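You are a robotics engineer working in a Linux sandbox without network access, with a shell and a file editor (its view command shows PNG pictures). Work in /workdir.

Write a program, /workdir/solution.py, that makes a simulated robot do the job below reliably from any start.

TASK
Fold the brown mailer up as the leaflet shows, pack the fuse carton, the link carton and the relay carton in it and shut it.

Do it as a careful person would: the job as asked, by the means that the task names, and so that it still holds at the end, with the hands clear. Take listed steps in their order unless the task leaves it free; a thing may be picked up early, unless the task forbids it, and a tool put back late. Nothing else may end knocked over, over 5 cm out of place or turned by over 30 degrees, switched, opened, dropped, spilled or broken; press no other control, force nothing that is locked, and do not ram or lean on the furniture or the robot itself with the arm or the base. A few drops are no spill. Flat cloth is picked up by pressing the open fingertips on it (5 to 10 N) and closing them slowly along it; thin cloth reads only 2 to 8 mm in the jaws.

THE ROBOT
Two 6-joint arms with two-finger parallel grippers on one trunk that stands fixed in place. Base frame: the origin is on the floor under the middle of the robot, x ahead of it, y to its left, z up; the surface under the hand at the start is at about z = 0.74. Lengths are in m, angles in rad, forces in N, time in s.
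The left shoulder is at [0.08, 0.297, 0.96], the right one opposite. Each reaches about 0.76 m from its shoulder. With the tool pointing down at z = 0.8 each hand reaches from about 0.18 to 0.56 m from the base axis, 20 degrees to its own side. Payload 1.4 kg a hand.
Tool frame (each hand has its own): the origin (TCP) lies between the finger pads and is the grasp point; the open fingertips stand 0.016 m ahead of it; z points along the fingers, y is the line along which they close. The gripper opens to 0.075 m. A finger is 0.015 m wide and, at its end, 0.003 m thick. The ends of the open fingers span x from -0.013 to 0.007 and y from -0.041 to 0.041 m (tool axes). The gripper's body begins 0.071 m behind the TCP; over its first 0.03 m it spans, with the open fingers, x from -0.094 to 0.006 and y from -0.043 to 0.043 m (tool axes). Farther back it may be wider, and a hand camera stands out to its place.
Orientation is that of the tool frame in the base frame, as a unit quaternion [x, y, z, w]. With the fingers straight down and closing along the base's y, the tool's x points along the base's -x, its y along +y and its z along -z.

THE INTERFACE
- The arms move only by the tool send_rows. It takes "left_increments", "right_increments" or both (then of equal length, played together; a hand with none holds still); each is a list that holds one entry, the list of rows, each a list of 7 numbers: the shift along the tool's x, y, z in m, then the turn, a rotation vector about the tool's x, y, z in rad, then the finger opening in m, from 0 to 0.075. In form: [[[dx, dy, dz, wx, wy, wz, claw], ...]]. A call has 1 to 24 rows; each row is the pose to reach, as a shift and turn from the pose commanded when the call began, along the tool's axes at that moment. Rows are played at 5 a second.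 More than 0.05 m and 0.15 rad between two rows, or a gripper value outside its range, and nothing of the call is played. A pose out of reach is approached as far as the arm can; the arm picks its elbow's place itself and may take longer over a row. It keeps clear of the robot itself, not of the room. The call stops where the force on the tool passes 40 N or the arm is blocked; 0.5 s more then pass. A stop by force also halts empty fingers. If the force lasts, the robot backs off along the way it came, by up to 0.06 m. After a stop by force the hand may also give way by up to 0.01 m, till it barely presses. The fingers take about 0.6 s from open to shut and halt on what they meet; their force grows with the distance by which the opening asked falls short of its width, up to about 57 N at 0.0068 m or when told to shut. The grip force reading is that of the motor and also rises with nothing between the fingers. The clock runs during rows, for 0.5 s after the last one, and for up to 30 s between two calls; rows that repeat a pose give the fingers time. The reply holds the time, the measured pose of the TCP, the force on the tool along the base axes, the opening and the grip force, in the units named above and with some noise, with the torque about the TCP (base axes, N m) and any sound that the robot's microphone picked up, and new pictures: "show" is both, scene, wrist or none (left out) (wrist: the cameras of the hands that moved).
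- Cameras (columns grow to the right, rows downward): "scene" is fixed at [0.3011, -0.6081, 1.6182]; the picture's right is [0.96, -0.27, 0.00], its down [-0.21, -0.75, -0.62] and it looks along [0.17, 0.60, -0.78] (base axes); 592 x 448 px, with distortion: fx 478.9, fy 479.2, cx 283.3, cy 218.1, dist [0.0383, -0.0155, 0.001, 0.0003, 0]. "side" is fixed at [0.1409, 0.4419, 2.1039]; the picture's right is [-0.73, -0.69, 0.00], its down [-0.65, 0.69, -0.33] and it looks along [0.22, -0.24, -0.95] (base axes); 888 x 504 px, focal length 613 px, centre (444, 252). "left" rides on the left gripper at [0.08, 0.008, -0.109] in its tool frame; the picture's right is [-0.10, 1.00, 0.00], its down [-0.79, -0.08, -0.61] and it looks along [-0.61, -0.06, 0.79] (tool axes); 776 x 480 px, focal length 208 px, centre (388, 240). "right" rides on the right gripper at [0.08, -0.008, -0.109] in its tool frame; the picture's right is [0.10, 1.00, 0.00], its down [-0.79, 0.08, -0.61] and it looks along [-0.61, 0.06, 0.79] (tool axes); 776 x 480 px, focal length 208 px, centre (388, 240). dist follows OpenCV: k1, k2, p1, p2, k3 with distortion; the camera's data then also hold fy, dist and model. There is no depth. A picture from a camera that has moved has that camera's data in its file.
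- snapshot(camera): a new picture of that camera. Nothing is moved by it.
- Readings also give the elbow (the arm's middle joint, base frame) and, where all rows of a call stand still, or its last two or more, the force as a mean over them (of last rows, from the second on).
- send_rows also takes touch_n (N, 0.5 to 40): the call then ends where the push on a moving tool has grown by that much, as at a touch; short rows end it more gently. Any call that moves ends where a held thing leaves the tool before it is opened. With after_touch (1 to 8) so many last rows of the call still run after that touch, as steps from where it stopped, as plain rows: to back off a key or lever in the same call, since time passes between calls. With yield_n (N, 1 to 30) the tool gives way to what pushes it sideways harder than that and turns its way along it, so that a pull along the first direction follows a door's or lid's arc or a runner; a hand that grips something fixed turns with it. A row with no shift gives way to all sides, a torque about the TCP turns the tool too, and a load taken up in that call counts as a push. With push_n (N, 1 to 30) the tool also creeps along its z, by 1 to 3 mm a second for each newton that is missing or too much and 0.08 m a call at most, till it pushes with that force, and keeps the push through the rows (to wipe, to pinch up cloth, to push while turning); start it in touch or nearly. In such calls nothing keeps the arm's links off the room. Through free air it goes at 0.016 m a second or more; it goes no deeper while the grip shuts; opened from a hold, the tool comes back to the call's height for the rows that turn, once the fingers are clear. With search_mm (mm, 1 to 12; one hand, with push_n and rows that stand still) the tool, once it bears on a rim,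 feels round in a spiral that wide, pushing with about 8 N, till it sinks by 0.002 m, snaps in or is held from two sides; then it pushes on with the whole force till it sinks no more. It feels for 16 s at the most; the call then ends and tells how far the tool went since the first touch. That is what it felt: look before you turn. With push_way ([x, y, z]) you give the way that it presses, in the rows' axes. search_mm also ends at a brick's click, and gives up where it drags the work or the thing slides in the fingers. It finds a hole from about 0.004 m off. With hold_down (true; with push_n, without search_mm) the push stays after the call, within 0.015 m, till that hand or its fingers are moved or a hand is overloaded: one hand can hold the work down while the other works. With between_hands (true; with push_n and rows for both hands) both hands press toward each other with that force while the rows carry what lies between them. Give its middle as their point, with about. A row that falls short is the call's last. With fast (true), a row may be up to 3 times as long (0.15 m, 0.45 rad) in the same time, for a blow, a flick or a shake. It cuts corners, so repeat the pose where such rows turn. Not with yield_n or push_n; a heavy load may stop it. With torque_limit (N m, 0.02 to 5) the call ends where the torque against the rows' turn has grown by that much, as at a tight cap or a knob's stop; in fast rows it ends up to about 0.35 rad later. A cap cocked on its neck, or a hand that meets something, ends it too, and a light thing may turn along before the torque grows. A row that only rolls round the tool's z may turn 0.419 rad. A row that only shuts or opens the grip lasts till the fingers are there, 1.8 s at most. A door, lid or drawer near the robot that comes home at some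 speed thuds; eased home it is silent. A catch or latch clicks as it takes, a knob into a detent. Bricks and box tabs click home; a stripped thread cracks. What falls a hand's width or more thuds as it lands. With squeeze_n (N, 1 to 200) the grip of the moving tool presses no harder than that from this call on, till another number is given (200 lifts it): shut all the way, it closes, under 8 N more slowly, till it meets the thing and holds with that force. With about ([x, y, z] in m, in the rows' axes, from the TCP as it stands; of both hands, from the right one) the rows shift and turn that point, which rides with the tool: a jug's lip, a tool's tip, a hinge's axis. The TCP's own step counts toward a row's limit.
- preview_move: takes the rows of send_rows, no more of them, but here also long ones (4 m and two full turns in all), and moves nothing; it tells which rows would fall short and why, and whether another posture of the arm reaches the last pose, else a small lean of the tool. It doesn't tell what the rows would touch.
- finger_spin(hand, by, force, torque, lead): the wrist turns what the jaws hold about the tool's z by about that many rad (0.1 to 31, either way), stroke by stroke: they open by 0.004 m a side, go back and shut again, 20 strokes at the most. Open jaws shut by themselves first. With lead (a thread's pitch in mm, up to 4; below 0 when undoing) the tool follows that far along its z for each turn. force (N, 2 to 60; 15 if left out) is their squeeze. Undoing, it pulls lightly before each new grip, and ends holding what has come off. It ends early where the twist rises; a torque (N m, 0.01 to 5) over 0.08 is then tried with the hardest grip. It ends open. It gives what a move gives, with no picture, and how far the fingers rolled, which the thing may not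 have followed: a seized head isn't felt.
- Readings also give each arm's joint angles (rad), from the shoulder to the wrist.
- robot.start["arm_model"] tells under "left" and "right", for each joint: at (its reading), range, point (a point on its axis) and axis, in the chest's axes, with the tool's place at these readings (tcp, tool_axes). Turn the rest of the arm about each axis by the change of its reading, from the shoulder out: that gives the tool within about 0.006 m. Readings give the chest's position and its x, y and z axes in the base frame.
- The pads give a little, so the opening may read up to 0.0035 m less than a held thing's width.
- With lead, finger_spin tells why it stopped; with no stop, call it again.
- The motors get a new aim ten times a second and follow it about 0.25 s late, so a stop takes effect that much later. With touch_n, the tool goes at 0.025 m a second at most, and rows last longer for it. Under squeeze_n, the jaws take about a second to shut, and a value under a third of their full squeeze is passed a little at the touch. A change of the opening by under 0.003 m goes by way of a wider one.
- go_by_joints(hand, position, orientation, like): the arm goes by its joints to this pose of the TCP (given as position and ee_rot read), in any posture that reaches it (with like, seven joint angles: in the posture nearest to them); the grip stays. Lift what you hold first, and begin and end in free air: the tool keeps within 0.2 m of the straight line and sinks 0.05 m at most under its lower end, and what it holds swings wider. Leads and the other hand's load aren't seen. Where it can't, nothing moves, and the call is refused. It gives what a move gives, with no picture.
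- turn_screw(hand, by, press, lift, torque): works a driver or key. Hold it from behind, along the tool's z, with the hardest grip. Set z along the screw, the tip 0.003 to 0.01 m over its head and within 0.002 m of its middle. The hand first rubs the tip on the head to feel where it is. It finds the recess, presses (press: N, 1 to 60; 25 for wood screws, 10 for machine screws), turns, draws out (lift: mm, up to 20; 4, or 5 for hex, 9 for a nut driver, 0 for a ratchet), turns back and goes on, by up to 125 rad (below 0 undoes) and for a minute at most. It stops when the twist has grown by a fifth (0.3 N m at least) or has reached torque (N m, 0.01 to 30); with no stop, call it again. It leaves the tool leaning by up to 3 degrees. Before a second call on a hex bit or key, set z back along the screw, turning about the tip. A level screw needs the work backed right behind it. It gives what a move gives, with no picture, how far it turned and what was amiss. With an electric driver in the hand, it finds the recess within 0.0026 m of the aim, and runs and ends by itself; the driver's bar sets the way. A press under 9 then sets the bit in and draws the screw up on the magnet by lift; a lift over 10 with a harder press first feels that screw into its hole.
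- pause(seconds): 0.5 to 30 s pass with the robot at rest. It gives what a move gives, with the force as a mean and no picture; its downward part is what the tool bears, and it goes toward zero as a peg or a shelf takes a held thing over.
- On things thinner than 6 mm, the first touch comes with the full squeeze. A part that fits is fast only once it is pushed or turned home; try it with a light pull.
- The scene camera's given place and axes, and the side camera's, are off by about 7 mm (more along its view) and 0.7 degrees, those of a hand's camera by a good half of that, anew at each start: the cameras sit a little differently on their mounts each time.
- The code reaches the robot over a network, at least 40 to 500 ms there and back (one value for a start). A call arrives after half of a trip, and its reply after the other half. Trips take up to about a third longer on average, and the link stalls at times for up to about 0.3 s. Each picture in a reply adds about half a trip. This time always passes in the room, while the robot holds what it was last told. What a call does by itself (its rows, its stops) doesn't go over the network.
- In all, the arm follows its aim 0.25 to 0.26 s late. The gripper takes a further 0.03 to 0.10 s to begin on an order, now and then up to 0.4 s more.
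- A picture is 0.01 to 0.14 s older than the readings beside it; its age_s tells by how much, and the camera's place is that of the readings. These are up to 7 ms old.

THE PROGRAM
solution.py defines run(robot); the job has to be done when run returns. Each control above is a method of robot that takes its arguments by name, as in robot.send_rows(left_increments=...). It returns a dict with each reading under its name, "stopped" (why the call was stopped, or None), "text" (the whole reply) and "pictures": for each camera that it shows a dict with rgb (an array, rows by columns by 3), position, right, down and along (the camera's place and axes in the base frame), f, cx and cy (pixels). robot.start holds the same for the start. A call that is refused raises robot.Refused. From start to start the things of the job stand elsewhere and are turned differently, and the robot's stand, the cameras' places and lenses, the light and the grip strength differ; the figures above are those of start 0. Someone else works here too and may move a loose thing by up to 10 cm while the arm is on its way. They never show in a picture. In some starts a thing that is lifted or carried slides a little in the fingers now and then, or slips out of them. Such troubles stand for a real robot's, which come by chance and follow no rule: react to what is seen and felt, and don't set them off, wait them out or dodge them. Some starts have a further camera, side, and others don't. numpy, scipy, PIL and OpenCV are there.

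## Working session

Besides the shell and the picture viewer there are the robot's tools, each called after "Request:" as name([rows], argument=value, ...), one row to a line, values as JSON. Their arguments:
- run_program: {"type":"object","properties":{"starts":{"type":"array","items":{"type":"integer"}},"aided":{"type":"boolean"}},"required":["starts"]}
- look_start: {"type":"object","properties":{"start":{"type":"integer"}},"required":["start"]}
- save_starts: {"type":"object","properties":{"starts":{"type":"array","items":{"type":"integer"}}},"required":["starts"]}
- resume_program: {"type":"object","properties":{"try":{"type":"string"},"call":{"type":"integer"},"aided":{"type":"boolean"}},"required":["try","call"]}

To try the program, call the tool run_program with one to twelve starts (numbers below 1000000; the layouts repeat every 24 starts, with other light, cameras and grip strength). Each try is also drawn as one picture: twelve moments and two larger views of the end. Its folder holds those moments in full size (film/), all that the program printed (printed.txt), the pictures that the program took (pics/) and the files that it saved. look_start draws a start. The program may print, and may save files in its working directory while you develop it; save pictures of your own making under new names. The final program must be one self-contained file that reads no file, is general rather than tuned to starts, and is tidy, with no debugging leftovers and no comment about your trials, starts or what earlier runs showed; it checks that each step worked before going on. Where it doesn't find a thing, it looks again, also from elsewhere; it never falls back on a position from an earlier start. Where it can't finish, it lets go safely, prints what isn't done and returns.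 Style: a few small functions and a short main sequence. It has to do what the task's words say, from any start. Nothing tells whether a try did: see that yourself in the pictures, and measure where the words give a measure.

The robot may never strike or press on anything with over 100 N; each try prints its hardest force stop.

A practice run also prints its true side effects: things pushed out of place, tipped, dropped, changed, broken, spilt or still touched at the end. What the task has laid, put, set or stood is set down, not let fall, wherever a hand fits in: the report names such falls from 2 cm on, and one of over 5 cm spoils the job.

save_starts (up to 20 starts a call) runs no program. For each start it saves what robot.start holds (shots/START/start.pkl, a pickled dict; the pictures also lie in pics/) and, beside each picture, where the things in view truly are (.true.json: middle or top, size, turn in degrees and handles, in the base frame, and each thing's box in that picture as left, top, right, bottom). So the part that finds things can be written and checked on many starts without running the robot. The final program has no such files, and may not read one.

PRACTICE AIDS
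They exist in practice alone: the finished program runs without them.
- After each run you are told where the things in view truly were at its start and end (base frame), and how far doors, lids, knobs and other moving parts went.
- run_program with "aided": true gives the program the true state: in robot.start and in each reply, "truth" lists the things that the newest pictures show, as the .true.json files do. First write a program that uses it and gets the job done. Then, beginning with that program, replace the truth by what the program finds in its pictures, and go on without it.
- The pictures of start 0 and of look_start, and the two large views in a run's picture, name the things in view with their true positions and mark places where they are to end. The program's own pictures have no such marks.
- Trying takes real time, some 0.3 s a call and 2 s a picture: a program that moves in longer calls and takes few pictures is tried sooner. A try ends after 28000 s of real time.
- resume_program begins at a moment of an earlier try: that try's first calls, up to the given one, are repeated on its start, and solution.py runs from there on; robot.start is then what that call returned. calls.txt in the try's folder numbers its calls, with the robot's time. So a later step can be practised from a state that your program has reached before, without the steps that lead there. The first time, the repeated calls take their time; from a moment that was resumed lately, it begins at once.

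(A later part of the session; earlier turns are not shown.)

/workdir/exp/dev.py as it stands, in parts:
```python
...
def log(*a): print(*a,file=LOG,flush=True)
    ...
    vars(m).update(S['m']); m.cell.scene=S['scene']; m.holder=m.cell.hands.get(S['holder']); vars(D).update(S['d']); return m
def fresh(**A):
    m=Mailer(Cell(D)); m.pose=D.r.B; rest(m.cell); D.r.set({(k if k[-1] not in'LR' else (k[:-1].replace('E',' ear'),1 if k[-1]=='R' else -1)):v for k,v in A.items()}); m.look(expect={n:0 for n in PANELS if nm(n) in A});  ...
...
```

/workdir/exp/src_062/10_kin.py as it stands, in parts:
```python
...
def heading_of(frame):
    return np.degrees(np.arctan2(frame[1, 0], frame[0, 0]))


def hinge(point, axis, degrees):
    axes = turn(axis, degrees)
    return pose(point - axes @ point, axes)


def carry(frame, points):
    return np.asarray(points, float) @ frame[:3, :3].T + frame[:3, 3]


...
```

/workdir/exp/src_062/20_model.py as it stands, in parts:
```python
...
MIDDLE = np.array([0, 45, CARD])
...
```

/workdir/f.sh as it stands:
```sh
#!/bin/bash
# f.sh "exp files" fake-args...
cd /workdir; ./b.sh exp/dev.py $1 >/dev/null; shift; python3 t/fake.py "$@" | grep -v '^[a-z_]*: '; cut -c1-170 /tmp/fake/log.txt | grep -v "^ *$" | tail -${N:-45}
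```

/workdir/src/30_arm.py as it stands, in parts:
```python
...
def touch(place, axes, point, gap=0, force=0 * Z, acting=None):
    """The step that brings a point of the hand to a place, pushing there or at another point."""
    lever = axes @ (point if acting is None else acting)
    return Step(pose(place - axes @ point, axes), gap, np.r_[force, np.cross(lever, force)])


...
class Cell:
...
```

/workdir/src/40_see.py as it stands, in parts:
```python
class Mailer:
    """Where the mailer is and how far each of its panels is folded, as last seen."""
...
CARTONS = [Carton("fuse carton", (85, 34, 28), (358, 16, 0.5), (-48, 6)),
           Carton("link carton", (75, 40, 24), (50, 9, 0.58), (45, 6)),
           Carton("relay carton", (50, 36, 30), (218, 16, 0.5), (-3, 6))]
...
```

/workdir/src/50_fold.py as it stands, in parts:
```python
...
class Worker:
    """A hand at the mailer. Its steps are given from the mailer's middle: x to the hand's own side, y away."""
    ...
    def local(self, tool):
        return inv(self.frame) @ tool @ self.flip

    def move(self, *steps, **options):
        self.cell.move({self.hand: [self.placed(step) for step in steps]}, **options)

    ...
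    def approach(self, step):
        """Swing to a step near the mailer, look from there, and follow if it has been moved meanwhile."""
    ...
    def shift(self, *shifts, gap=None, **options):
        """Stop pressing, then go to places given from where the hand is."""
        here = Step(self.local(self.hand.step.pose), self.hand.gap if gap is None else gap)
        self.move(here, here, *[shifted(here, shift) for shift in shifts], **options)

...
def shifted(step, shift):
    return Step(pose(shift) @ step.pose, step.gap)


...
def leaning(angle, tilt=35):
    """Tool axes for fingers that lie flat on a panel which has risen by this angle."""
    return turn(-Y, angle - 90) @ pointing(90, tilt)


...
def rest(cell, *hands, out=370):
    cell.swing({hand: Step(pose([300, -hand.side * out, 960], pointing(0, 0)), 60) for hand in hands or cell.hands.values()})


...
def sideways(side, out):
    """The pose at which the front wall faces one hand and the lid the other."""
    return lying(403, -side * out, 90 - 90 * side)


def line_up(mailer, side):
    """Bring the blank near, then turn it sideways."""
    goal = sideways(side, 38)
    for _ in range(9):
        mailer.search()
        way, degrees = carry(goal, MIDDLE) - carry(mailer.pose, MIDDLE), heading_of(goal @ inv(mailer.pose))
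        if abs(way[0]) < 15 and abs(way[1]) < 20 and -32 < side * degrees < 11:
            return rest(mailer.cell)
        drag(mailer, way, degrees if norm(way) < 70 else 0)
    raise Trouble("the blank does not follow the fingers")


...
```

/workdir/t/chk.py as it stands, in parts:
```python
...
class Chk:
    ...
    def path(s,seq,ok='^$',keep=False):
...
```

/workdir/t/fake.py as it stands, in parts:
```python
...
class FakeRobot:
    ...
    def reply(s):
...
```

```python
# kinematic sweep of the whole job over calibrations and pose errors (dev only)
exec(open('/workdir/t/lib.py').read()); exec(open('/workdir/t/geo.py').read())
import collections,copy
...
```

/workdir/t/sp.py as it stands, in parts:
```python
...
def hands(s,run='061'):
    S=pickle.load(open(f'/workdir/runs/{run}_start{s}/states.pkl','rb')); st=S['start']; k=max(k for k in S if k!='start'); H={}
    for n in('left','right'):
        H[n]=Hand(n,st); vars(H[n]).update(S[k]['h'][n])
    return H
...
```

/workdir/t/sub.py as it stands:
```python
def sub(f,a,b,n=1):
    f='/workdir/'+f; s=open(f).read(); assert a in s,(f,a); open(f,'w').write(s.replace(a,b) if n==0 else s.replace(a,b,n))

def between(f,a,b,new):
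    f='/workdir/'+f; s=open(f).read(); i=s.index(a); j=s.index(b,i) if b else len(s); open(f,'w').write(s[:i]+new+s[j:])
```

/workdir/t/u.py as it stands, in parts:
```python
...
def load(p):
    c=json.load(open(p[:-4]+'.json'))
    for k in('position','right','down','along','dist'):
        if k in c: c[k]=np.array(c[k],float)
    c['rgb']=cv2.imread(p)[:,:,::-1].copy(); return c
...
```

```bash
cd /workdir && python3 - <<'E'
import sys; sys.path.insert(0,'/workdir/t')
from sub import *
f='src/50_fold.py'
sub(f,"    goal = sideways(side, 38)\n","    goal = sideways(side, 38) @ hinge(MIDDLE, Z, 12 * side)\n")
sub(f,"-32 < side * degrees < 11:","abs(degrees) < 18:")
sub('exp/dev.py','def fresh(','''def known():
    S=pickle.load(open(f'/workdir/runs/061_start{D.no}/states.pkl','rb'))[58]; m=Mailer(Cell(D))
    for h in m.cell.hands.values(): vars(h).update({k:S['h'][h.name][k] for k in('bias','base','mount')})
    m.pose=S['m']['pose']; m.cell.scene=S['scene']; D.G=S['d']['G']; rest(m.cell); return m
def fresh(''')
E
cat > exp/e.py <<'E'
def probe(worker,tag,tips,S=14,P=18,side=0,t0=-2.6,tilt=28,share=.85,stop=6,crease=np.array([59,28,3.]),width=62.7,name='front'):
    x,y,_=crease; gap=width+7; h=worker.hand
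    def at_edge(clear, push=0 * Z):
        return touch(np.array([x + width + clear, y, 0]), leaning(84, tilt), (6, -gap / 2, 16), gap, push)
    def at_crease(tip, inside, spread, order, push, share=1,lat=0):
        return touch(crease - inside * X, leaning(90 + tip, tilt), (6, spread / 2, 16), order,-push * Z-lat*X, (6, spread * (share - 0.5), 16))
    def say(t):
        T=worker.local(h.at); f,b=[carry(T,(6,s*h.opening/2,16)) for s in(1,-1)]; F=inv(worker.frame)[:3,:3]@h.force
        log(f"  {t:>5} a{D.A[name]:5.1f} g{h.opening:5.1f}/{worker.cell.reply[h.name+'_gripper_force']:2.0f} f{f[0]-x:5.1f}{f[2]-3:5.1f} b{b[0]-x-width:5.1f}{b[2]:5.1f} F{F[0]:3.0f}{F[2]:3.0f}",D.M[:2])
    log(D.n,tag)
    worker.approach(shifted(at_edge(5), 65 * Z))
    worker.move(shifted(at_edge(5), 6 * Z))
    worker.move(at_edge(5, -2 * Z), at_edge(-2, -2 * Z - 2 * X), speed=20, settle=1); say('edge')
    inside = x + 2 - carry(worker.local(h.at), (6, gap / 2, 16))[0]
    try:
        worker.move(at_crease(t0, inside, gap, gap, 4, 0.5), at_crease(t0, inside, gap, gap, P, share), settle=2); say('press')
        worker.move(at_crease(t0, inside, gap - 2, 0, P, share,side/2), settle=1, squeeze_n=S); say('shut')
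        for tip in tips:
            worker.move(at_crease(tip, inside, gap - 2, 0, P,1,side),speed=40); say(tip)
            if D.A[name]>stop or h.opening<width-8: break
    except Trouble as e: log('  T',str(e)[:70])
    worker.shift(15*Z,gap=75,speed=40,squeeze_n=200)
    worker.move(shifted(at_edge(5), 65 * Z))
def go():
    m=fresh() if D.fake else known(); do=partial(attempt,m)
    if not D.fake:
        for carton in CARTONS: do(park,m,carton)
    side = 1 if abs(heading_of(m.pose)) < 90 else -1
    do(line_up,m,side); w=Worker(m, side, 90 - 90 * side); T=(-1,.5,2,3.5)
    probe(w,'A',T); probe(w,'B t0-4.5',(-3,*T),t0=-4.5,share=.6); probe(w,'C tilt12',T,tilt=12); probe(w,'D S22 lat5',T,S=22,side=5)
    probe(w,'D full',(0,2,4,6,8,10,13,16),S=22,side=5,stop=50)
E
N=50 ./f.sh exp/e.py 22 403 38 175 | cut -c1-100 | head -12; ./b.sh exp/dev.py exp/e.py
```

```text
dry run ok
2 == line_up  -1 3s
4 A
   edge a  0.0 g 69.9/ 2 f -1.7  2.9 b  5.3  0.7 F  4  6 (403, 38)
  press a  0.2 g 69.7/-0 f -1.8  0.4 b  5.2  0.6 F  2 22 (403, 38)
   shut a  0.2 g 64.0/14 f -0.7  0.4 b  0.5  0.6 F  2 22 (403, 38)
     -1 a  1.8 g 63.6/14 f -0.4  0.4 b  0.5  2.5 F  2 21 (403, 38)
    0.5 a  3.3 g 63.2/14 f -0.1  0.4 b  0.4  4.2 F  2 21 (403, 38)
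      2 a  4.8 g 62.8/14 f  0.3  0.5 b  0.3  5.9 F  2 21 (403, 38)
    3.5 a  6.2 g 62.3/14 f  0.7  0.6 b  0.2  7.6 F  2 21 (403, 38)
16 B t0-4.5
   edge a  0.0 g 69.9/ 2 f -1.6  2.9 b  5.4  0.7 F  4  6 (403, 35)
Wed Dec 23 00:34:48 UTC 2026
```

Request:
run_program(starts=[4,1,9], aided=true)

```text
start 4: the program ran to its end; ended at 248 s after 146 calls; force stops 0; side effects: none; picture: runs/063_start4/film.png
truly, at the start (base frame, m): brown mailer middle [0.526, -0.055, 0.741], turned 145.0 degrees; fuse carton middle [0.503, 0.199, 0.754], turned -69.0 degrees; brown mailer inside top [0.524, -0.058, 0.743], turned 145.0 degrees; link carton middle [0.604, -0.403, 0.752], turned 178.0 degrees; relay carton middle [0.351, 0.305, 0.755], turned -78.0 degrees; brown mailer right lid wing middle [0.328, -0.135, 0.741], turned to 0.0 degrees (shut 90.0, open 0.0); brown mailer right inner wall middle [0.36, 0.064, 0.741], turned to 0.0 degrees (shut 90.0, open 0.0); brown mailer right wall top middle [0.388, 0.044, 0.741], turned to 0.0 degrees (shut 90.0, open 0.0); brown mailer right back ear middle [0.372, -0.054, 0.741], turned to 0.0 degrees (shut 90.0, open 0.0); brown mailer right front ear middle [0.475, 0.091, 0.741], turned to -0.0 degrees (shut 90.0, open 0.0); brown mailer right outer wall middle [0.416, 0.024, 0.741], turned to -0.0 degrees (shut 90.0, open 0.0); brown mailer lid middle [0.422, -0.201, 0.741], turned to -0.0 degrees (shut 90.0, open 0.0); brown mailer tuck flap middle [0.373, -0.27, 0.741], turned to -0.0 degrees (shut 90.0, open 0.0); brown mailer back wall middle [0.474, -0.128, 0.741], turned to -0.0 degrees (shut 90.0, open 0.0); brown mailer left lid wing middle [0.516, -0.268, 0.741], turned to 0.0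 degrees (shut 90.0, open 0.0); brown mailer front wall middle [0.579, 0.019, 0.741], turned to 0.0 degrees (shut 90.0, open 0.0)
truly, at the end (base frame, m): brown mailer middle [0.419, 0.01, 0.742], turned 153.0 degrees; fuse carton middle [0.528, 0.384, 0.754], turned 0.0 degrees; brown mailer inside top [0.417, 0.006, 0.743], turned 153.0 degrees; link carton middle [0.529, -0.387, 0.752], turned 179.0 degrees; relay carton middle [0.469, 0.46, 0.755], turned 0.0 degrees; brown mailer front wall middle [0.46, 0.09, 0.742], turned to 0.1 degrees (shut 90.0, open 0.0); brown mailer left front ear middle [0.572, 0.031, 0.742], turned to 0.3 degrees (shut 90.0, open 0.0); brown mailer left outer wall middle [0.539, -0.052, 0.742], turned to 0.1 degrees (shut 90.0, open 0.0); brown mailer right front ear middle [0.347, 0.146, 0.742], turned to 0.3 degrees (shut 90.0, open 0.0); brown mailer left wall top middle [0.57, -0.068, 0.742], turned to -0.0 degrees (shut 90.0, open 0.0); brown mailer right outer wall middle [0.299, 0.071, 0.742], turned to 0.1 degrees (shut 90.0, open 0.0); brown mailer back wall middle [0.378, -0.071, 0.742], turned to -0.1 degrees (shut 90.0, open 0.0); brown mailer left inner wall middle [0.601, -0.084, 0.742], turned to -0.0 degrees (shut 90.0, open 0.0); brown mailer left back ear middle [0.491, -0.127, 0.742], turned to 0.2 degrees (shut 90.0, open 0.0); brown mailer right wall top middle [0.268, 0.087, 0.742], turned to -0.1 degrees (shut 90.0, open 0.0); brown mailer right back ear middle [0.266, -0.012, 0.742], turned to 0.1 degrees (shut 90.0, open 0.0)
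truly, parts that move: brown mailer right lid wing turns from 90 (shut) to 0 (open) degrees: 0 at the start, 0 to 0.1 on the way, 0.1 at the end; brown mailer right inner wall turns from 90 (shut) to 0 (open) degrees: 0 at the start, 0 to 0 on the way, -0 at the end; brown mailer right wall top turns from 90 (shut) to 0 (open) degrees: 0 at the start, -0.1 to 0 on the way, -0.1 at the end; brown mailer right back ear turns from 90 (shut) to 0 (open) degrees: 0 at the start, 0 to 0.1 on the way, 0.1 at the end; brown mailer right front ear turns from 90 (shut) to 0 (open) degrees: -0 at the start, -0.1 to 0.3 on the way, 0.3 at the end; brown mailer right outer wall turns from 90 (shut) to 0 (open) degrees: -0 at the start, -0 to 0.1 on the way, 0.1 at the end; brown mailer lid turns from 90 (shut) to 0 (open) degrees: -0 at the start, -0 to -0 on the way, -0 at the end; brown mailer tuck flap turns from 90 (shut) to 0 (open) degrees: -0 at the start, -0 to 0.1 on the way, 0.1 at the end

start 1: the program ran to its end; ended at 227 s after 169 calls; force stops 2, the hardest at 40 N; side effects: none; picture: runs/063_start1/film.png
truly, at the start (base frame, m): brown mailer middle [0.408, 0.05, 0.741], turned -85.0 degrees; fuse carton middle [0.682, 0.345, 0.754], turned 134.0 degrees; brown mailer inside top [0.412, 0.051, 0.743], turned -85.0 degrees; link carton middle [0.565, -0.184, 0.752], turned 76.0 degrees; relay carton middle [0.396, 0.428, 0.755], turned -178.0 degrees; brown mailer right front ear middle [0.33, -0.083, 0.741], turned to -0.0 degrees (shut 90.0, open 0.0); brown mailer left front ear middle [0.308, 0.168, 0.741], turned to -0.0 degrees (shut 90.0, open 0.0); brown mailer left inner wall middle [0.39, 0.254, 0.741], turned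 to 0.0 degrees (shut 90.0, open 0.0); brown mailer left wall top middle [0.393, 0.219, 0.741], turned to 0.0 degrees (shut 90.0, open 0.0); brown mailer left outer wall middle [0.396, 0.185, 0.741], turned to -0.0 degrees (shut 90.0, open 0.0); brown mailer front wall middle [0.318, 0.042, 0.741], turned to 0.0 degrees (shut 90.0, open 0.0); brown mailer right outer wall middle [0.419, -0.084, 0.741], turned to -0.0 degrees (shut 90.0, open 0.0); brown mailer right wall top middle [0.422, -0.119, 0.741], turned to 0.0 degrees (shut 90.0, open 0.0); brown mailer right inner wall middle [0.425, -0.153, 0.741], turned to 0.0 degrees (shut 90.0, open 0.0); brown mailer left back ear middle [0.486, 0.184, 0.741], turned to 0.0 degrees (shut 90.0, open 0.0); brown mailer right back ear middle [0.507, -0.068, 0.741], turned to 0.0 degrees (shut 90.0, open 0.0)
truly, at the end (base frame, m): brown mailer middle [0.394, -0.045, 0.742], turned -2.0 degrees; fuse carton middle [0.524, 0.387, 0.754], turned 178.0 degrees; brown mailer inside top [0.395, -0.041, 0.743], turned -2.0 degrees; link carton middle [0.474, -0.461, 0.752], turned 180.0 degrees; relay carton middle [0.47, 0.464, 0.755], turned -180.0 degrees; brown mailer front wall middle [0.392, -0.135, 0.743], turned to 2.4 degrees (shut 90.0, open 0.0); brown mailer right front ear middle [0.518, -0.138, 0.743], turned to 0.4 degrees (shut 90.0, open 0.0); brown mailer right outer wall middle [0.529, -0.049, 0.742], turned to 0.3 degrees (shut 90.0, open 0.0); brown mailer left front ear middle [0.266, -0.13, 0.743], turned to 0.5 degrees (shut 90.0, open 0.0); brown mailer right wall top middle [0.564, -0.05, 0.742], turned to 0.1 degrees (shut 90.0, open 0.0); brown mailer left outer wall middle [0.26, -0.041, 0.742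], turned to 0.1 degrees (shut 90.0, open 0.0); brown mailer back wall middle [0.397, 0.046, 0.742], turned to -0.1 degrees (shut 90.0, open 0.0); brown mailer right inner wall middle [0.599, -0.051, 0.742], turned to -0.0 degrees (shut 90.0, open 0.0); brown mailer right back ear middle [0.523, 0.041, 0.742], turned to 0.1 degrees (shut 90.0, open 0.0); brown mailer left wall top middle [0.225, -0.04, 0.742], turned to -0.1 degrees (shut 90.0, open 0.0); brown mailer left back ear middle [0.271, 0.048, 0.742], turned to 0.2 degrees (shut 90.0, open 0.0)
truly, parts that move: brown mailer right front ear turns from 90 (shut) to 0 (open) degrees: -0 at the start, -0.1 to 0.4 on the way, 0.4 at the end; brown mailer left front ear turns from 90 (shut) to 0 (open) degrees: -0 at the start, -0 to 0.5 on the way, 0.5 at the end; brown mailer left inner wall turns from 90 (shut) to 0 (open) degrees: 0 at the start, 0 to 0 on the way, -0 at the end; brown mailer left wall top turns from 90 (shut) to 0 (open) degrees: 0 at the start, -0.1 to 0 on the way, -0.1 at the end; brown mailer left outer wall turns from 90 (shut) to 0 (open) degrees: -0 at the start, -0.2 to 0.1 on the way, 0.1 at the end; brown mailer front wall turns from 90 (shut) to 0 (open) degrees: 0 at the start, 0 to 18.8 on the way, 2.4 at the end; brown mailer right outer wall turns from 90 (shut) to 0 (open) degrees: -0 at the start, -0 to 0.7 on the way, 0.3 at the end; brown mailer right wall top turns from 90 (shut) to 0 (open) degrees: 0 at the start, 0 to 0.3 on the way, 0.1 at the end

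start 9: the program ran to its end; ended at 216 s after 151 calls; force stops 0; side effects: none; picture: runs/063_start9/film.png
truly, at the start (base frame, m): brown mailer middle [0.512, -0.004, 0.741], turned 155.0 degrees; fuse carton middle [0.562, 0.26, 0.754], turned -122.0 degrees; brown mailer inside top [0.51, -0.007, 0.743], turned 155.0 degrees; link carton middle [0.574, -0.313, 0.752], turned 36.0 degrees; relay carton middle [0.39, 0.201, 0.755], turned 35.0 degrees; brown mailer right lid wing middle [0.331, -0.118, 0.741], turned to 0.0 degrees (shut 90.0, open 0.0); brown mailer right back ear middle [0.36, -0.031, 0.741], turned to 0.0 degrees (shut 90.0, open 0.0); brown mailer lid middle [0.436, -0.166, 0.741], turned to -0.0 degrees (shut 90.0, open 0.0); brown mailer tuck flap middle [0.4, -0.243, 0.741], turned to -0.0 degrees (shut 90.0, open 0.0); brown mailer back wall middle [0.473, -0.086, 0.741], turned to -0.0 degrees (shut 90.0, open 0.0); brown mailer right outer wall middle [0.389, 0.054, 0.741], turned to -0.0 degrees (shut 90.0, open 0.0); brown mailer right wall top middle [0.358, 0.068, 0.741], turned to -0.0 degrees (shut 90.0, open 0.0); brown mailer right inner wall middle [0.327, 0.083, 0.741], turned to -0.0 degrees (shut 90.0, open 0.0); brown mailer left lid wing middle [0.54, -0.216, 0.741], turned to 0.0 degrees (shut 90.0, open 0.0); brown mailer left back ear middle [0.588, -0.138, 0.741], turned to 0.0 degrees (shut 90.0, open 0.0); brown mailer right front ear middle [0.435, 0.131, 0.741], turned to -0.0 degrees (shut 90.0, open 0.0)
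truly, at the end (base frame, m): brown mailer middle [0.432, 0.026, 0.742], turned 160.0 degrees; fuse carton middle [0.531, 0.383, 0.754], turned 180.0 degrees; brown mailer inside top [0.431, 0.022, 0.743], turned 160.0 degrees; link carton middle [0.53, -0.388, 0.752], turned 0.0 degrees; relay carton middle [0.473, 0.46, 0.755], turned 0.0 degrees; brown mailer front wall middle [0.463, 0.111, 0.743], turned to 2.8 degrees (shut 90.0, open 0.0); brown mailer left front ear middle [0.581, 0.067, 0.743], turned to 0.3 degrees (shut 90.0, open 0.0); brown mailer left outer wall middle [0.559, -0.02, 0.742], turned to 0.3 degrees (shut 90.0, open 0.0); brown mailer right front ear middle [0.344, 0.153, 0.743], turned to 0.2 degrees (shut 90.0, open 0.0); brown mailer left wall top middle [0.592, -0.032, 0.742], turned to -0.0 degrees (shut 90.0, open 0.0); brown mailer back wall middle [0.402, -0.059, 0.742], turned to -0.1 degrees (shut 90.0, open 0.0); brown mailer right outer wall middle [0.305, 0.072, 0.742], turned to -0.0 degrees (shut 90.0, open 0.0); brown mailer left inner wall middle [0.624, -0.043, 0.742], turned to -0.0 degrees (shut 90.0, open 0.0); brown mailer left back ear middle [0.521, -0.101, 0.742], turned to 0.2 degrees (shut 90.0, open 0.0); brown mailer right wall top middle [0.272, 0.084, 0.742], turned to -0.0 degrees (shut 90.0, open 0.0); brown mailer right back ear middle [0.283, -0.015, 0.742], turned to 0.1 degrees (shut 90.0, open 0.0)
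truly, parts that move: brown mailer right lid wing turns from 90 (shut) to 0 (open) degrees: 0 at the start, 0 to 0.1 on the way, 0.1 at the end; brown mailer right back ear turns from 90 (shut) to 0 (open) degrees: 0 at the start, 0 to 0.2 on the way, 0.1 at the end; brown mailer lid turns from 90 (shut) to 0 (open) degrees: -0 at the start, -0 to 0.1 on the way, -0 at the end; brown mailer tuck flap turns from 90 (shut) to 0 (open) degrees: -0 at the start, -0 to 0.3 on the way, 0.3 at the end; brown mailer back wall turns from 90 (shut) to 0 (open) degrees: -0 at the start, -0.1 to -0 on the way, -0.1 at the end; brown mailer right outer wall turns from 90 (shut) to 0 (open) degrees: -0 at the start, -0 to 0.1 on the way, -0 at the end; brown mailer right wall top turns from 90 (shut) to 0 (open) degrees: -0 at the start, -0 to -0 on the way, -0 at the end; brown mailer right inner wall turns from 90 (shut) to 0 (open) degrees: -0 at the start, -0 to -0 on the way, -0 at the end
```

```bash
cd /workdir && cat exp/e.py && for s in 4 1 9; do echo "=== $s"; cat runs/063_start$s/log.txt | cut -c1-220 | head -120; done
```

```text
def probe(worker,tag,tips,S=14,P=18,side=0,t0=-2.6,tilt=28,share=.85,stop=6,crease=np.array([59,28,3.]),width=62.7,name='front'):
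    x,y,_=crease; gap=width+7; h=worker.hand
    def at_edge(clear, push=0 * Z):
        return touch(np.array([x + width + clear, y, 0]), leaning(84, tilt), (6, -gap / 2, 16), gap, push)
    def at_crease(tip, inside, spread, order, push, share=1,lat=0):
        return touch(crease - inside * X, leaning(90 + tip, tilt), (6, spread / 2, 16), order,-push * Z-lat*X, (6, spread * (share - 0.5), 16))
    def say(t):
        T=worker.local(h.at); f,b=[carry(T,(6,s*h.opening/2,16)) for s in(1,-1)]; F=inv(worker.frame)[:3,:3]@h.force
        log(f"  {t:>5} a{D.A[name]:5.1f} g{h.opening:5.1f}/{worker.cell.reply[h.name+'_gripper_force']:2.0f} f{f[0]-x:5.1f}{f[2]-3:5.1f} b{b[0]-x-width:5.1f}{b[2]:5.1f} F{F[0]:3.0f}{F[2]:3.0f}",D.M[:2])
    log(D.n,tag)
    worker.approach(shifted(at_edge(5), 65 * Z))
    worker.move(shifted(at_edge(5), 6 * Z))
    worker.move(at_edge(5, -2 * Z), at_edge(-2, -2 * Z - 2 * X), speed=20, settle=1); say('edge')
    inside = x + 2 - carry(worker.local(h.at), (6, gap / 2, 16))[0]
    try:
        worker.move(at_crease(t0, inside, gap, gap, 4, 0.5), at_crease(t0, inside, gap, gap, P, share), settle=2); say('press')
        worker.move(at_crease(t0, inside, gap - 2, 0, P, share,side/2), settle=1, squeeze_n=S); say('shut')
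        for tip in tips:
            worker.move(at_crease(tip, inside, gap - 2, 0, P,1,side),speed=40); say(tip)
            if D.A[name]>stop or h.opening<width-8: break
    except Trouble as e: log('  T',str(e)[:70])
    worker.shift(15*Z,gap=75,speed=40,squeeze_n=200)
    worker.move(shifted(at_edge(5), 65 * Z))
def go():
    m=fresh() if D.fake else known(); do=partial(attempt,m)
    if not D.fake:
        for carton in CARTONS: do(park,m,carton)
    side = 1 if abs(heading_of(m.pose)) < 90 else -1
    do(line_up,m,side); w=Worker(m, side, 90 - 90 * side); T=(-1,.5,2,3.5)
    probe(w,'A',T); probe(w,'B t0-4.5',(-3,*T),t0=-4.5,share=.6); probe(w,'C tilt12',T,tilt=12); probe(w,'D S22 lat5',T,S=22,side=5)
    probe(w,'D full',(0,2,4,6,8,10,13,16),S=22,side=5,stop=50)
=== 4
1 == park  fuse carton 2s
6    locate fuse  3 (503, 199, 754, -69, 0) [-1. -1. -0.]
6    locate link  3 (604, -403, 752, 178, 0) [ 4.  3. -1.]
6    locate relay 3 (351, 305, 755, -78, 0) [-1. -5.  2.]
10    locate fuse  2 (503, 199, 754, -69, 0) [-1. -3.  0.]
16 23s picked fuse carton l e[2 0 -2] F[-1 1 -2] g33.9 (526, -55, 145, 0) 
18 30s down l e[1 0 1] F[0 1 2] g33.9  
19 == park  link carton 33s
24    locate link  3 (604, -403, 752, 178, 0) [ 4.  3. -0.]
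24    locate fuse  3 (528, 384, 754, 0, 0) [-1. -1. -0.]
24    locate relay 3 (351, 305, 755, -78, 0) [-1. -4.  1.]
28    locate link  2 (604, -403, 752, 178, 0) [6. 2. 1.]
34 54s picked link carton r e[1 1 -3] F[-5 -2 -2] g40.2  
36 59s down r e[2 1 0] F[0 0 6] g40.2  
37 == park  relay carton 62s
42    locate relay 3 (351, 305, 755, -78, 0) [-1. -4.  0.]
42    locate fuse  3 (528, 384, 754, 0, 0) [-1. -1.  0.]
42    locate link  3 (529, -387, 752, 179, 0) [4. 3. 0.]
46    locate relay 2 (351, 305, 755, -78, 0) [-3. -4.  0.]
52 84s picked relay carton l e[1 0 -1] F[0 -1 -2] g34.6  
54 91s down l e[1 1 1] F[0 0 5] g34.6  
55 == line_up  -1 94s
59    look 580 0.38 [-0.  0. -0.]   
64 116s drag 12 aimed [420.  38.] 144 l e[0 1 -1] F[3 1 -1] g0.0 (449, 9, 144, 0) 
68    look 466 0.41 [0. 1. 0.]   
73 134s drag 12 aimed [409.  39.] 170 l e[1 0 -1] F[6 2 -1] g0.0 (420, 26, 155, 0) 
77    look 406 0.41 [-1.  0.  0.]   
78 A
82    look 294 0.26 [-1.  1.  0.]   
   edge a  0.0 g 70.1/ 1 f -6.5  3.9 b  0.6  0.6 F  3  5 (420, 26)
  press a  0.0 g 69.6/ 0 f -4.1 -3.5 b  2.8 -2.6 F -0 24 (420, 26)
   shut a  0.2 g 64.2/ 8 f -2.2 -3.5 b -0.7 -2.6 F  1 23 (421, 26)
     -1 a  1.5 g 62.5/13 f -0.6 -3.4 b -0.8 -1.1 F  2 23 (421, 26)
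    0.5 a  3.4 g 62.2/13 f -0.6 -3.5 b -1.1  0.9 F  3 23 (421, 26)
      2 a  4.8 g 62.2/13 f -0.8 -3.4 b -1.4  2.4 F  4 23 (421, 26)
    3.5 a  6.6 g 61.8/10 f -0.9 -3.3 b -2.0  4.4 F  3 22 (421, 26)
92 B t0-4.5
96    look 294 0.47 [-2.  2. -0.]   
   edge a  0.3 g 70.0/ 1 f -6.4  4.2 b  0.6  0.5 F  2  5 (421, 25)
  press a  0.3 g 69.6/ 0 f -2.4 -3.2 b  4.4 -3.2 F -2 24 (421, 25)
   shut a  0.3 g 60.7/ 8 f  2.2 -3.4 b  0.2 -3.2 F  1 25 (422, 26)
     -3 a  1.1 g 56.0/ 9 f  6.7 -3.6 b  0.0 -1.8 F  4 23 (422, 26)
     -1 a  3.2 g 56.0/ 9 f  6.2 -3.4 b -0.5  0.5 F  3 24 (422, 26)
    0.5 a  4.2 g 56.0/ 9 f  6.4 -3.0 b -0.3  1.8 F  4 21 (422, 26)
      2 a  4.9 g 55.9/ 9 f  5.9 -3.0 b -1.0  3.4 F  3 22 (422, 26)
    3.5 a  0.0 g 41.0/ 0 f  8.6 -2.7 b-13.2  3.5 F -0 19 (422, 26)
107 C tilt12
111    look 292 0.35 [-2.  2. -0.]   
   edge a  0.1 g 70.2/ 1 f -5.2  4.3 b  2.0  1.1 F  4  4 (422, 23)
  press a  0.1 g 70.0/ 0 f -3.4 -2.6 b  3.9 -1.8 F  1 21 (422, 23)
   shut a  0.1 g 65.0/10 f -2.2 -2.6 b  0.1 -1.7 F  2 19 (422, 23)
     -1 a  1.3 g 64.9/10 f -1.9 -2.5 b  0.3 -0.3 F  3 19 (422, 23)
    0.5 a  2.9 g 64.9/10 f -2.0 -2.4 b  0.2  1.4 F  3 20 (422, 23)
      2 a  4.5 g 64.8/ 9 f -2.2 -2.4 b -0.2  3.3 F  3 18 (422, 23)
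    3.5 a  6.0 g 64.8/ 9 f -2.4 -2.5 b -0.4  4.7 F  3 19 (422, 23)
121 D S22 lat5
125    look 295 0.4 [-2.  1. -0.]   
   edge a  0.3 g 70.0/ 1 f -7.8  4.6 b -0.9  0.6 F  3  5 (422, 23)
  press a  0.3 g 69.3/ 0 f -5.8 -3.5 b  0.8 -2.6 F  1 21 (422, 23)
   shut a  0.6 g 62.8/14 f -3.3 -3.1 b -3.2 -2.1 F  6 21 (422, 23)
     -1 a  2.5 g 56.5/16 f -1.8 -3.0 b -8.0 -0.3 F  7 20 (421, 20)
    0.5 a  4.0 g 53.3/19 f  1.0 -2.9 b -8.4  1.2 F  7 23 (421, 20)
133 D full
137    look 294 0.41 [-2.  1. -0.]   
   edge a  0.0 g 70.3/ 1 f -6.0  3.8 b  1.4  0.7 F  3  5 (420, 15)
  press a  0.0 g 69.6/ 0 f -4.2 -3.4 b  2.6 -2.6 F  3 22 (420, 15)
   shut a  0.4 g 61.3/14 f -1.3 -3.1 b -2.8 -2.3 F  4 23 (421, 15)
      0 a  3.5 g 56.7/18 f  2.1 -3.0 b -3.9  0.9 F  6 23 (421, 15)
      2 a  5.7 g 54.9/18 f  3.4 -2.9 b -4.5  3.0 F  6 21 (421, 15)
      4 a  7.5 g 54.1/18 f  3.4 -2.3 b -5.4  5.3 F  7 21 (421, 15)
END 146 248s real 368s (419, 10, 153, 0) {'fuse carton': (528, 384, 754, 0, 0), 'link carton': (529, -387, 752, 179, 0), 'relay carton': (469, 460, 755, 0, 0)} wingR=0 innerR=-0 rimR=-0 backER=0 frontER=0 outerR=0 lid=-0
=== 1
1 == park  fuse carton 2s
6    locate fuse  3 (682, 345, 754, 134, 0) [ 3. -1.  3.]
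6    locate link  3 (565, -184, 752, 76, 0) [ 3.  5. -0.]
6    locate relay 3 (396, 428, 755, -178, 0) [-2. -1. -4.]
10    locate fuse  2 (682, 345, 754, 134, 0) [ 3. -3.  1.]
16 20s picked fuse carton l e[0 -2 -3] F[-1 5 -2] g33.6 (408, 50, -85, 0) 
18 24s down l e[0 -1 1] F[0 -2 6] g33.6  
19 == park  link carton 26s
24    locate link  3 (565, -184, 752, 76, 0) [ 3.  4. -2.]
24    locate fuse  3 (524, 387, 754, 178, 0) [ 2.  0. -0.]
24    locate relay 3 (396, 428, 755, -178, 0) [-2. -1. -3.]
28    locate link  2 (565, -184, 752, 76, 0) [ 2.  3. -0.]
33    locate link  2 (565, -184, 752, 76, 0) [ 1. -2. -1.]
38    locate link  2 (565, -184, 752, 76, 0) [3. 6. 0.]
43    locate link  2 (565, -184, 752, 76, 0) [ 1. -2. -0.]
49 68s picked link carton r e[1 -1 -3] F[-1 0 -4] g39.9  
51 73s down r e[1 0 0] F[0 0 1] g39.9  
52 == park  relay carton 76s
57    locate relay 3 (396, 428, 755, -178, 0) [-2. -2. -3.]
57    locate fuse  3 (524, 387, 754, 178, 0) [-0. -1.  0.]
57    locate link  3 (474, -461, 752, 180, 0) [ 1.  1. -1.]
61    locate relay 2 (396, 428, 755, -178, 0) [-1.  0. -0.]
67 90s picked relay carton l e[0 0 -1] F[-1 4 -2] g34.9  
69 94s down l e[0 0 1] F[-2 5 3] g34.9  
70 == line_up  1 96s
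74    look 687 0.24 [-0. -0. -0.]   
79 114s drag 6 aimed [401.  -7.] -37 l e[-1 0 -2] F[-2 -2 -1] g0.0 (395, 5, -53, 0) 
83    look 584 0.73 [1. 0. 1.]   
88 128s drag 6 aimed [402. -24.] -20 l e[0 1 -1] F[0 1 -1] g0.0 (394, -22, -30, 0) 
92    look 502 0.82 [ 2. -0.  0.]   
97 146s drag 11 aimed [412. -37.] 12 l e[-2 1 -1] F[1 0 -1] g0.0 (389, -42, -2, 0) 
101    look 457 0.5 [ 1. -1.  0.]   
102 A
106    look 326 0.14 [ 1. -0.  0.]   
   edge a -0.0 g 69.5/ 0 f -5.6  3.0 b  0.9 -0.4 F  5  8 (389, -42)
  press a  0.0 g 69.1/ 0 f -3.3 -3.6 b  3.1 -2.4 F  3 24 (389, -42)
  # 110 {'stopped in row 2 (right hand)': 'the force on the tool passed its limit at 40 N (the readings are from after the stop); the commanded pose is now the measured one'} stopped in row 2 (right hand): the force on t
  T stopped in row 2 (right hand): the force on the tool passed its limit 
112 B t0-4.5
116    look 323 0.36 [ 2. -1.  1.]   
   edge a  0.2 g 70.3/ 1 f -2.4  1.2 b  5.0 -0.9 F  4  8 (391, -40)
  press a  0.2 g 69.3/ 0 f  4.1 -5.7 b 10.6 -5.5 F -3 29 (391, -40)
   shut a  0.1 g 56.7/ 9 f 10.9 -6.6 b  4.8 -5.5 F  4 27 (392, -46)
     -3 a  0.7 g 56.7/ 9 f 10.4 -6.0 b  4.3 -3.9 F  5 28 (392, -46)
     -1 a  2.4 g 57.0/ 9 f  9.9 -5.1 b  4.2 -1.5 F  5 27 (392, -46)
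    0.5 a  3.8 g 57.0/ 9 f  9.8 -4.5 b  4.0  0.7 F  4 26 (392, -46)
      2 a  5.3 g 57.0/10 f  9.5 -4.6 b  3.7  2.0 F  4 27 (392, -46)
    3.5 a  6.5 g 57.0/ 9 f  9.3 -4.0 b  3.4  4.0 F  4 27 (392, -46)
127 C tilt12
131    look 335 0.27 [3. 0. 0.]   
   edge a  0.1 g 70.1/ 1 f -1.8  1.7 b  5.4 -0.6 F  4  6 (393, -44)
  press a  0.1 g 70.0/ 0 f  1.4 -4.0 b  8.7 -2.8 F  0 22 (393, -44)
   shut a  0.1 g 60.9/ 4 f  3.7 -3.9 b  1.9 -2.8 F  0 24 (393, -45)
     -1 a  1.0 g 59.3/10 f  4.0 -3.9 b  0.6 -1.5 F  3 23 (393, -45)
    0.5 a  2.9 g 59.3/10 f  4.1 -3.8 b  0.7  0.5 F  2 21 (393, -45)
      2 a  4.0 g 59.3/10 f  3.8 -3.4 b  0.3  2.0 F  2 21 (393, -45)
    3.5 a  5.2 g 59.3/10 f  3.9 -3.5 b  0.4  3.2 F  3 22 (393, -45)
141 D S22 lat5
145    look 322 0.26 [2. 1. 1.]   
   edge a  0.1 g 69.9/ 2 f -1.4  1.0 b  5.6 -0.8 F  4  7 (393, -45)
  press a  0.1 g 69.8/ 0 f  2.4 -4.0 b  9.5 -2.9 F  1 25 (393, -45)
  # 149 {'stopped in row 2 (right hand)': 'the force on the tool passed its limit at 40 N (the readings are from after the stop); the commanded pose is now the measured one'} stopped in row 2 (right hand): the force on t
  T stopped in row 2 (right hand): the force on the tool passed its limit 
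151 D full
155    look 323 0.3 [ 2. -1.  0.]   
   edge a  0.4 g 69.9/ 1 f -3.0  1.1 b  4.0 -0.9 F  2 10 (394, -45)
  press a  0.4 g 69.4/ 0 f  0.9 -4.1 b  7.5 -3.0 F  2 26 (394, -45)
   shut a  0.3 g 58.8/13 f  2.6 -4.1 b -1.3 -3.2 F  4 27 (394, -46)
      0 a  2.9 g 58.6/19 f  1.9 -4.2 b -2.2 -0.5 F  8 28 (394, -46)
      2 a  4.7 g 58.6/19 f  1.7 -3.5 b -2.5  1.9 F  6 26 (394, -46)
      4 a  6.8 g 58.6/19 f  1.2 -3.3 b -3.1  4.1 F  7 25 (394, -46)
      6 a  9.0 g 58.6/19 f  1.1 -3.4 b -3.4  6.3 F  7 26 (394, -46)
      8 a 10.8 g 58.6/20 f  1.1 -3.3 b -3.6  8.1 F  8 26 (394, -46)
     10 a 12.9 g 58.6/19 f  0.9 -3.2 b -4.2 10.4 F  6 24 (394, -46)
     13 a 15.6 g 58.6/19 f  0.4 -3.0 b -5.3 13.3 F  6 24 (394, -46)
     16 a 18.8 g 58.6/19 f  0.3 -2.9 b -6.1 16.5 F  4 22 (394, -46)
END 169 227s real 364s (394, -45, -2, 0) {'fuse carton': (524, 387, 754, 178, 0), 'link carton': (474, -461, 752, 180, 0), 'relay carton': (470, 464, 755, -180, 0)} frontER=0 frontEL=0 innerL=-0 rimL=-0 outerL=0 front=2 
=== 9
1 == park  fuse carton 2s
6    locate fuse  3 (562, 260, 754, -122, 0) [ 7. 15. -2.]
6    locate link  3 (574, -313, 752, 36, 0) [4. 2. 1.]
6    locate relay 3 (390, 201, 755, 35, 0) [-2.  3.  1.]
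10    locate fuse  2 (562, 260, 754, -122, 0) [ 3.  1. -0.]
16 20s picked fuse carton l e[1 1 -3] F[1 1 -2] g33.8 (512, -4, 155, 0) 
18 25s down l e[2 0 0] F[4 3 2] g33.8  
19 == park  link carton 28s
24    locate link  3 (574, -313, 752, 36, 0) [2. 2. 0.]
24    locate fuse  3 (531, 383, 754, 180, 0) [ 6. -1.  1.]
24    locate relay 3 (390, 201, 755, 35, 0) [-2.  3.  1.]
28    locate link  2 (574, -313, 752, 36, 0) [2. 3. 0.]
34 46s picked link carton r e[1 0 -3] F[-5 -2 -2] g39.7  
36 50s down r e[3 0 -1] F[7 1 5] g39.7  
37 == park  relay carton 53s
42    locate relay 3 (390, 201, 755, 35, 0) [-2.  3.  1.]
42    locate fuse  3 (531, 383, 754, 180, 0) [ 5. -2.  1.]
42    locate link  3 (530, -388, 752, 0, 0) [2. 3. 2.]
46    locate relay 2 (390, 201, 755, 35, 0) [ 0. -1.  0.]
52 71s picked relay carton l e[0 0 0] F[-1 0 -2] g35.2  
54 77s down l e[2 0 2] F[-1 -1 8] g35.2  
55 == line_up  -1 80s
59    look 470 0.43 [-2.  1. -1.]   
63 96s drag 11 aimed [422.  34.] 154 l e[1 0 -1] F[-3 1 -2] g0.2 (447, 22, 154, 0) 
67    look 437 0.35 [-1.  0.  0.]   
71 109s drag 12 aimed [409.  38.] 169 l e[1 -2 -2] F[1 0 -1] g0.2 (429, 29, 161, 0) 
75    look 431 0.51 [-1. -1. -0.]   
76 A
80    look 296 0.36 [-2. -1. -1.]   
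   edge a  0.0 g 70.0/ 0 f -5.8  4.2 b  1.2  0.6 F  3  7 (429, 29)
  press a  0.0 g 69.9/ 0 f -3.7 -3.4 b  3.4 -2.4 F  1 23 (429, 29)
   shut a  0.1 g 64.2/13 f -2.7 -3.5 b -1.2 -2.4 F  1 23 (429, 30)
     -1 a  1.3 g 64.2/12 f -2.6 -3.3 b -1.1 -0.9 F  1 21 (429, 30)
    0.5 a  2.8 g 64.1/12 f -2.8 -3.5 b -1.4  0.4 F  2 22 (429, 30)
      2 a  4.5 g 64.1/12 f -2.8 -3.4 b -1.5  2.3 F  3 22 (429, 30)
    3.5 a  6.0 g 64.0/12 f -2.6 -3.6 b -1.4  3.9 F  1 23 (429, 30)
90 B t0-4.5
94    look 294 0.47 [-2.  0. -1.]   
   edge a  0.4 g 70.1/ 2 f -3.5  3.7 b  3.7  0.8 F  3  5 (429, 29)
  press a  0.4 g 69.6/ 0 f  1.3 -3.3 b  8.1 -3.1 F -1 27 (429, 29)
   shut a  0.3 g 59.5/10 f  5.1 -3.1 b  1.9 -2.9 F  1 24 (431, 32)
     -3 a  1.1 g 57.4/15 f  7.7 -3.8 b  2.4 -1.9 F  3 24 (431, 32)
     -1 a  2.8 g 57.4/15 f  7.4 -3.6 b  2.1 -0.0 F  4 24 (431, 32)
    0.5 a  4.5 g 57.4/15 f  7.3 -3.3 b  2.0  2.0 F  4 23 (431, 32)
      2 a  5.9 g 57.4/14 f  7.0 -3.2 b  1.6  3.4 F  2 24 (431, 32)
    3.5 a  7.6 g 57.4/14 f  7.1 -3.0 b  1.5  5.2 F  3 23 (431, 32)
105 C tilt12
109    look 292 0.52 [-2. -1.  0.]   
   edge a  0.1 g 70.2/ 1 f -6.5  5.2 b  0.7  1.7 F  3  4 (432, 28)
  press a  0.1 g 69.9/ 0 f -4.3 -2.7 b  2.9 -1.8 F  1 21 (432, 28)
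   shut a  0.1 g 64.8/14 f -3.1 -2.8 b -1.0 -1.8 F  1 21 (432, 29)
     -1 a  1.6 g 64.7/14 f -3.4 -2.6 b -1.4  0.1 F  2 21 (432, 29)
    0.5 a  2.7 g 64.7/13 f -3.3 -2.6 b -1.3  1.3 F  2 21 (432, 29)
      2 a  4.2 g 64.7/13 f -3.5 -2.6 b -1.5  2.8 F  3 20 (432, 29)
    3.5 a  6.3 g 64.7/12 f -3.3 -2.6 b -1.5  5.0 F  2 21 (432, 29)
119 D S22 lat5
123    look 295 0.44 [-2.  1. -0.]   
   edge a  0.3 g 69.9/ 1 f -7.0  3.8 b -0.0  0.7 F  3  5 (432, 29)
  press a  0.3 g 69.4/ 0 f -4.9 -3.5 b  1.7 -2.4 F  4 24 (432, 29)
   shut a  0.4 g 66.9/17 f -5.9 -3.5 b -1.7 -2.6 F  5 22 (432, 29)
     -1 a  2.2 g 66.5/18 f -6.7 -3.6 b -2.9 -0.9 F  8 24 (432, 29)
    0.5 a  4.0 g 66.3/17 f -6.6 -3.3 b -3.0  1.2 F  4 25 (432, 29)
      2 a  5.3 g 66.2/18 f -6.7 -3.2 b -3.3  2.7 F  5 25 (432, 29)
    3.5 a  7.0 g 65.9/17 f -6.6 -3.2 b -3.6  4.5 F  6 25 (432, 29)
133 D full
137    look 296 0.44 [-2. -0. -0.]   
   edge a  0.7 g 70.1/ 1 f -2.8  3.1 b  4.4  0.7 F  2  8 (432, 27)
  press a  0.7 g 69.9/ 0 f -0.7 -3.6 b  6.5 -2.6 F  3 24 (432, 27)
   shut a  0.7 g 61.4/17 f  0.3 -3.3 b -1.1 -2.6 F  2 22 (433, 28)
      0 a  3.4 g 61.0/18 f -0.9 -2.9 b -2.6  0.5 F  5 19 (433, 28)
      2 a  5.3 g 61.0/18 f -1.0 -3.1 b -2.7  2.3 F  5 23 (433, 28)
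      4 a  7.3 g 61.1/18 f -0.9 -3.2 b -2.7  4.3 F  5 22 (433, 28)
      6 a  9.4 g 61.1/18 f -1.4 -3.1 b -3.4  6.8 F  4 22 (433, 28)
      8 a 11.6 g 60.4/17 f -0.9 -2.7 b -3.9  9.2 F  4 22 (433, 28)
     10 a 13.4 g 59.9/17 f -1.0 -3.0 b -4.8 10.9 F  6 20 (433, 28)
     13 a 16.1 g 59.8/17 f -1.1 -2.6 b -5.6 13.9 F  6 21 (433, 28)
     16 a 19.2 g 58.8/18 f -0.3 -2.2 b -6.6 17.2 F  5 19 (433, 28)
END 151 216s real 328s (432, 26, 160, 0) {'fuse carton': (531, 383, 754, 180, 0), 'link carton': (530, -388, 752, 0, 0), 'relay carton': (473, 460, 755, 0, 0)} wingR=0 backER=0 lid=-0 tuck=0 back=-0 outerR=-0 rimR=-0 inn
```

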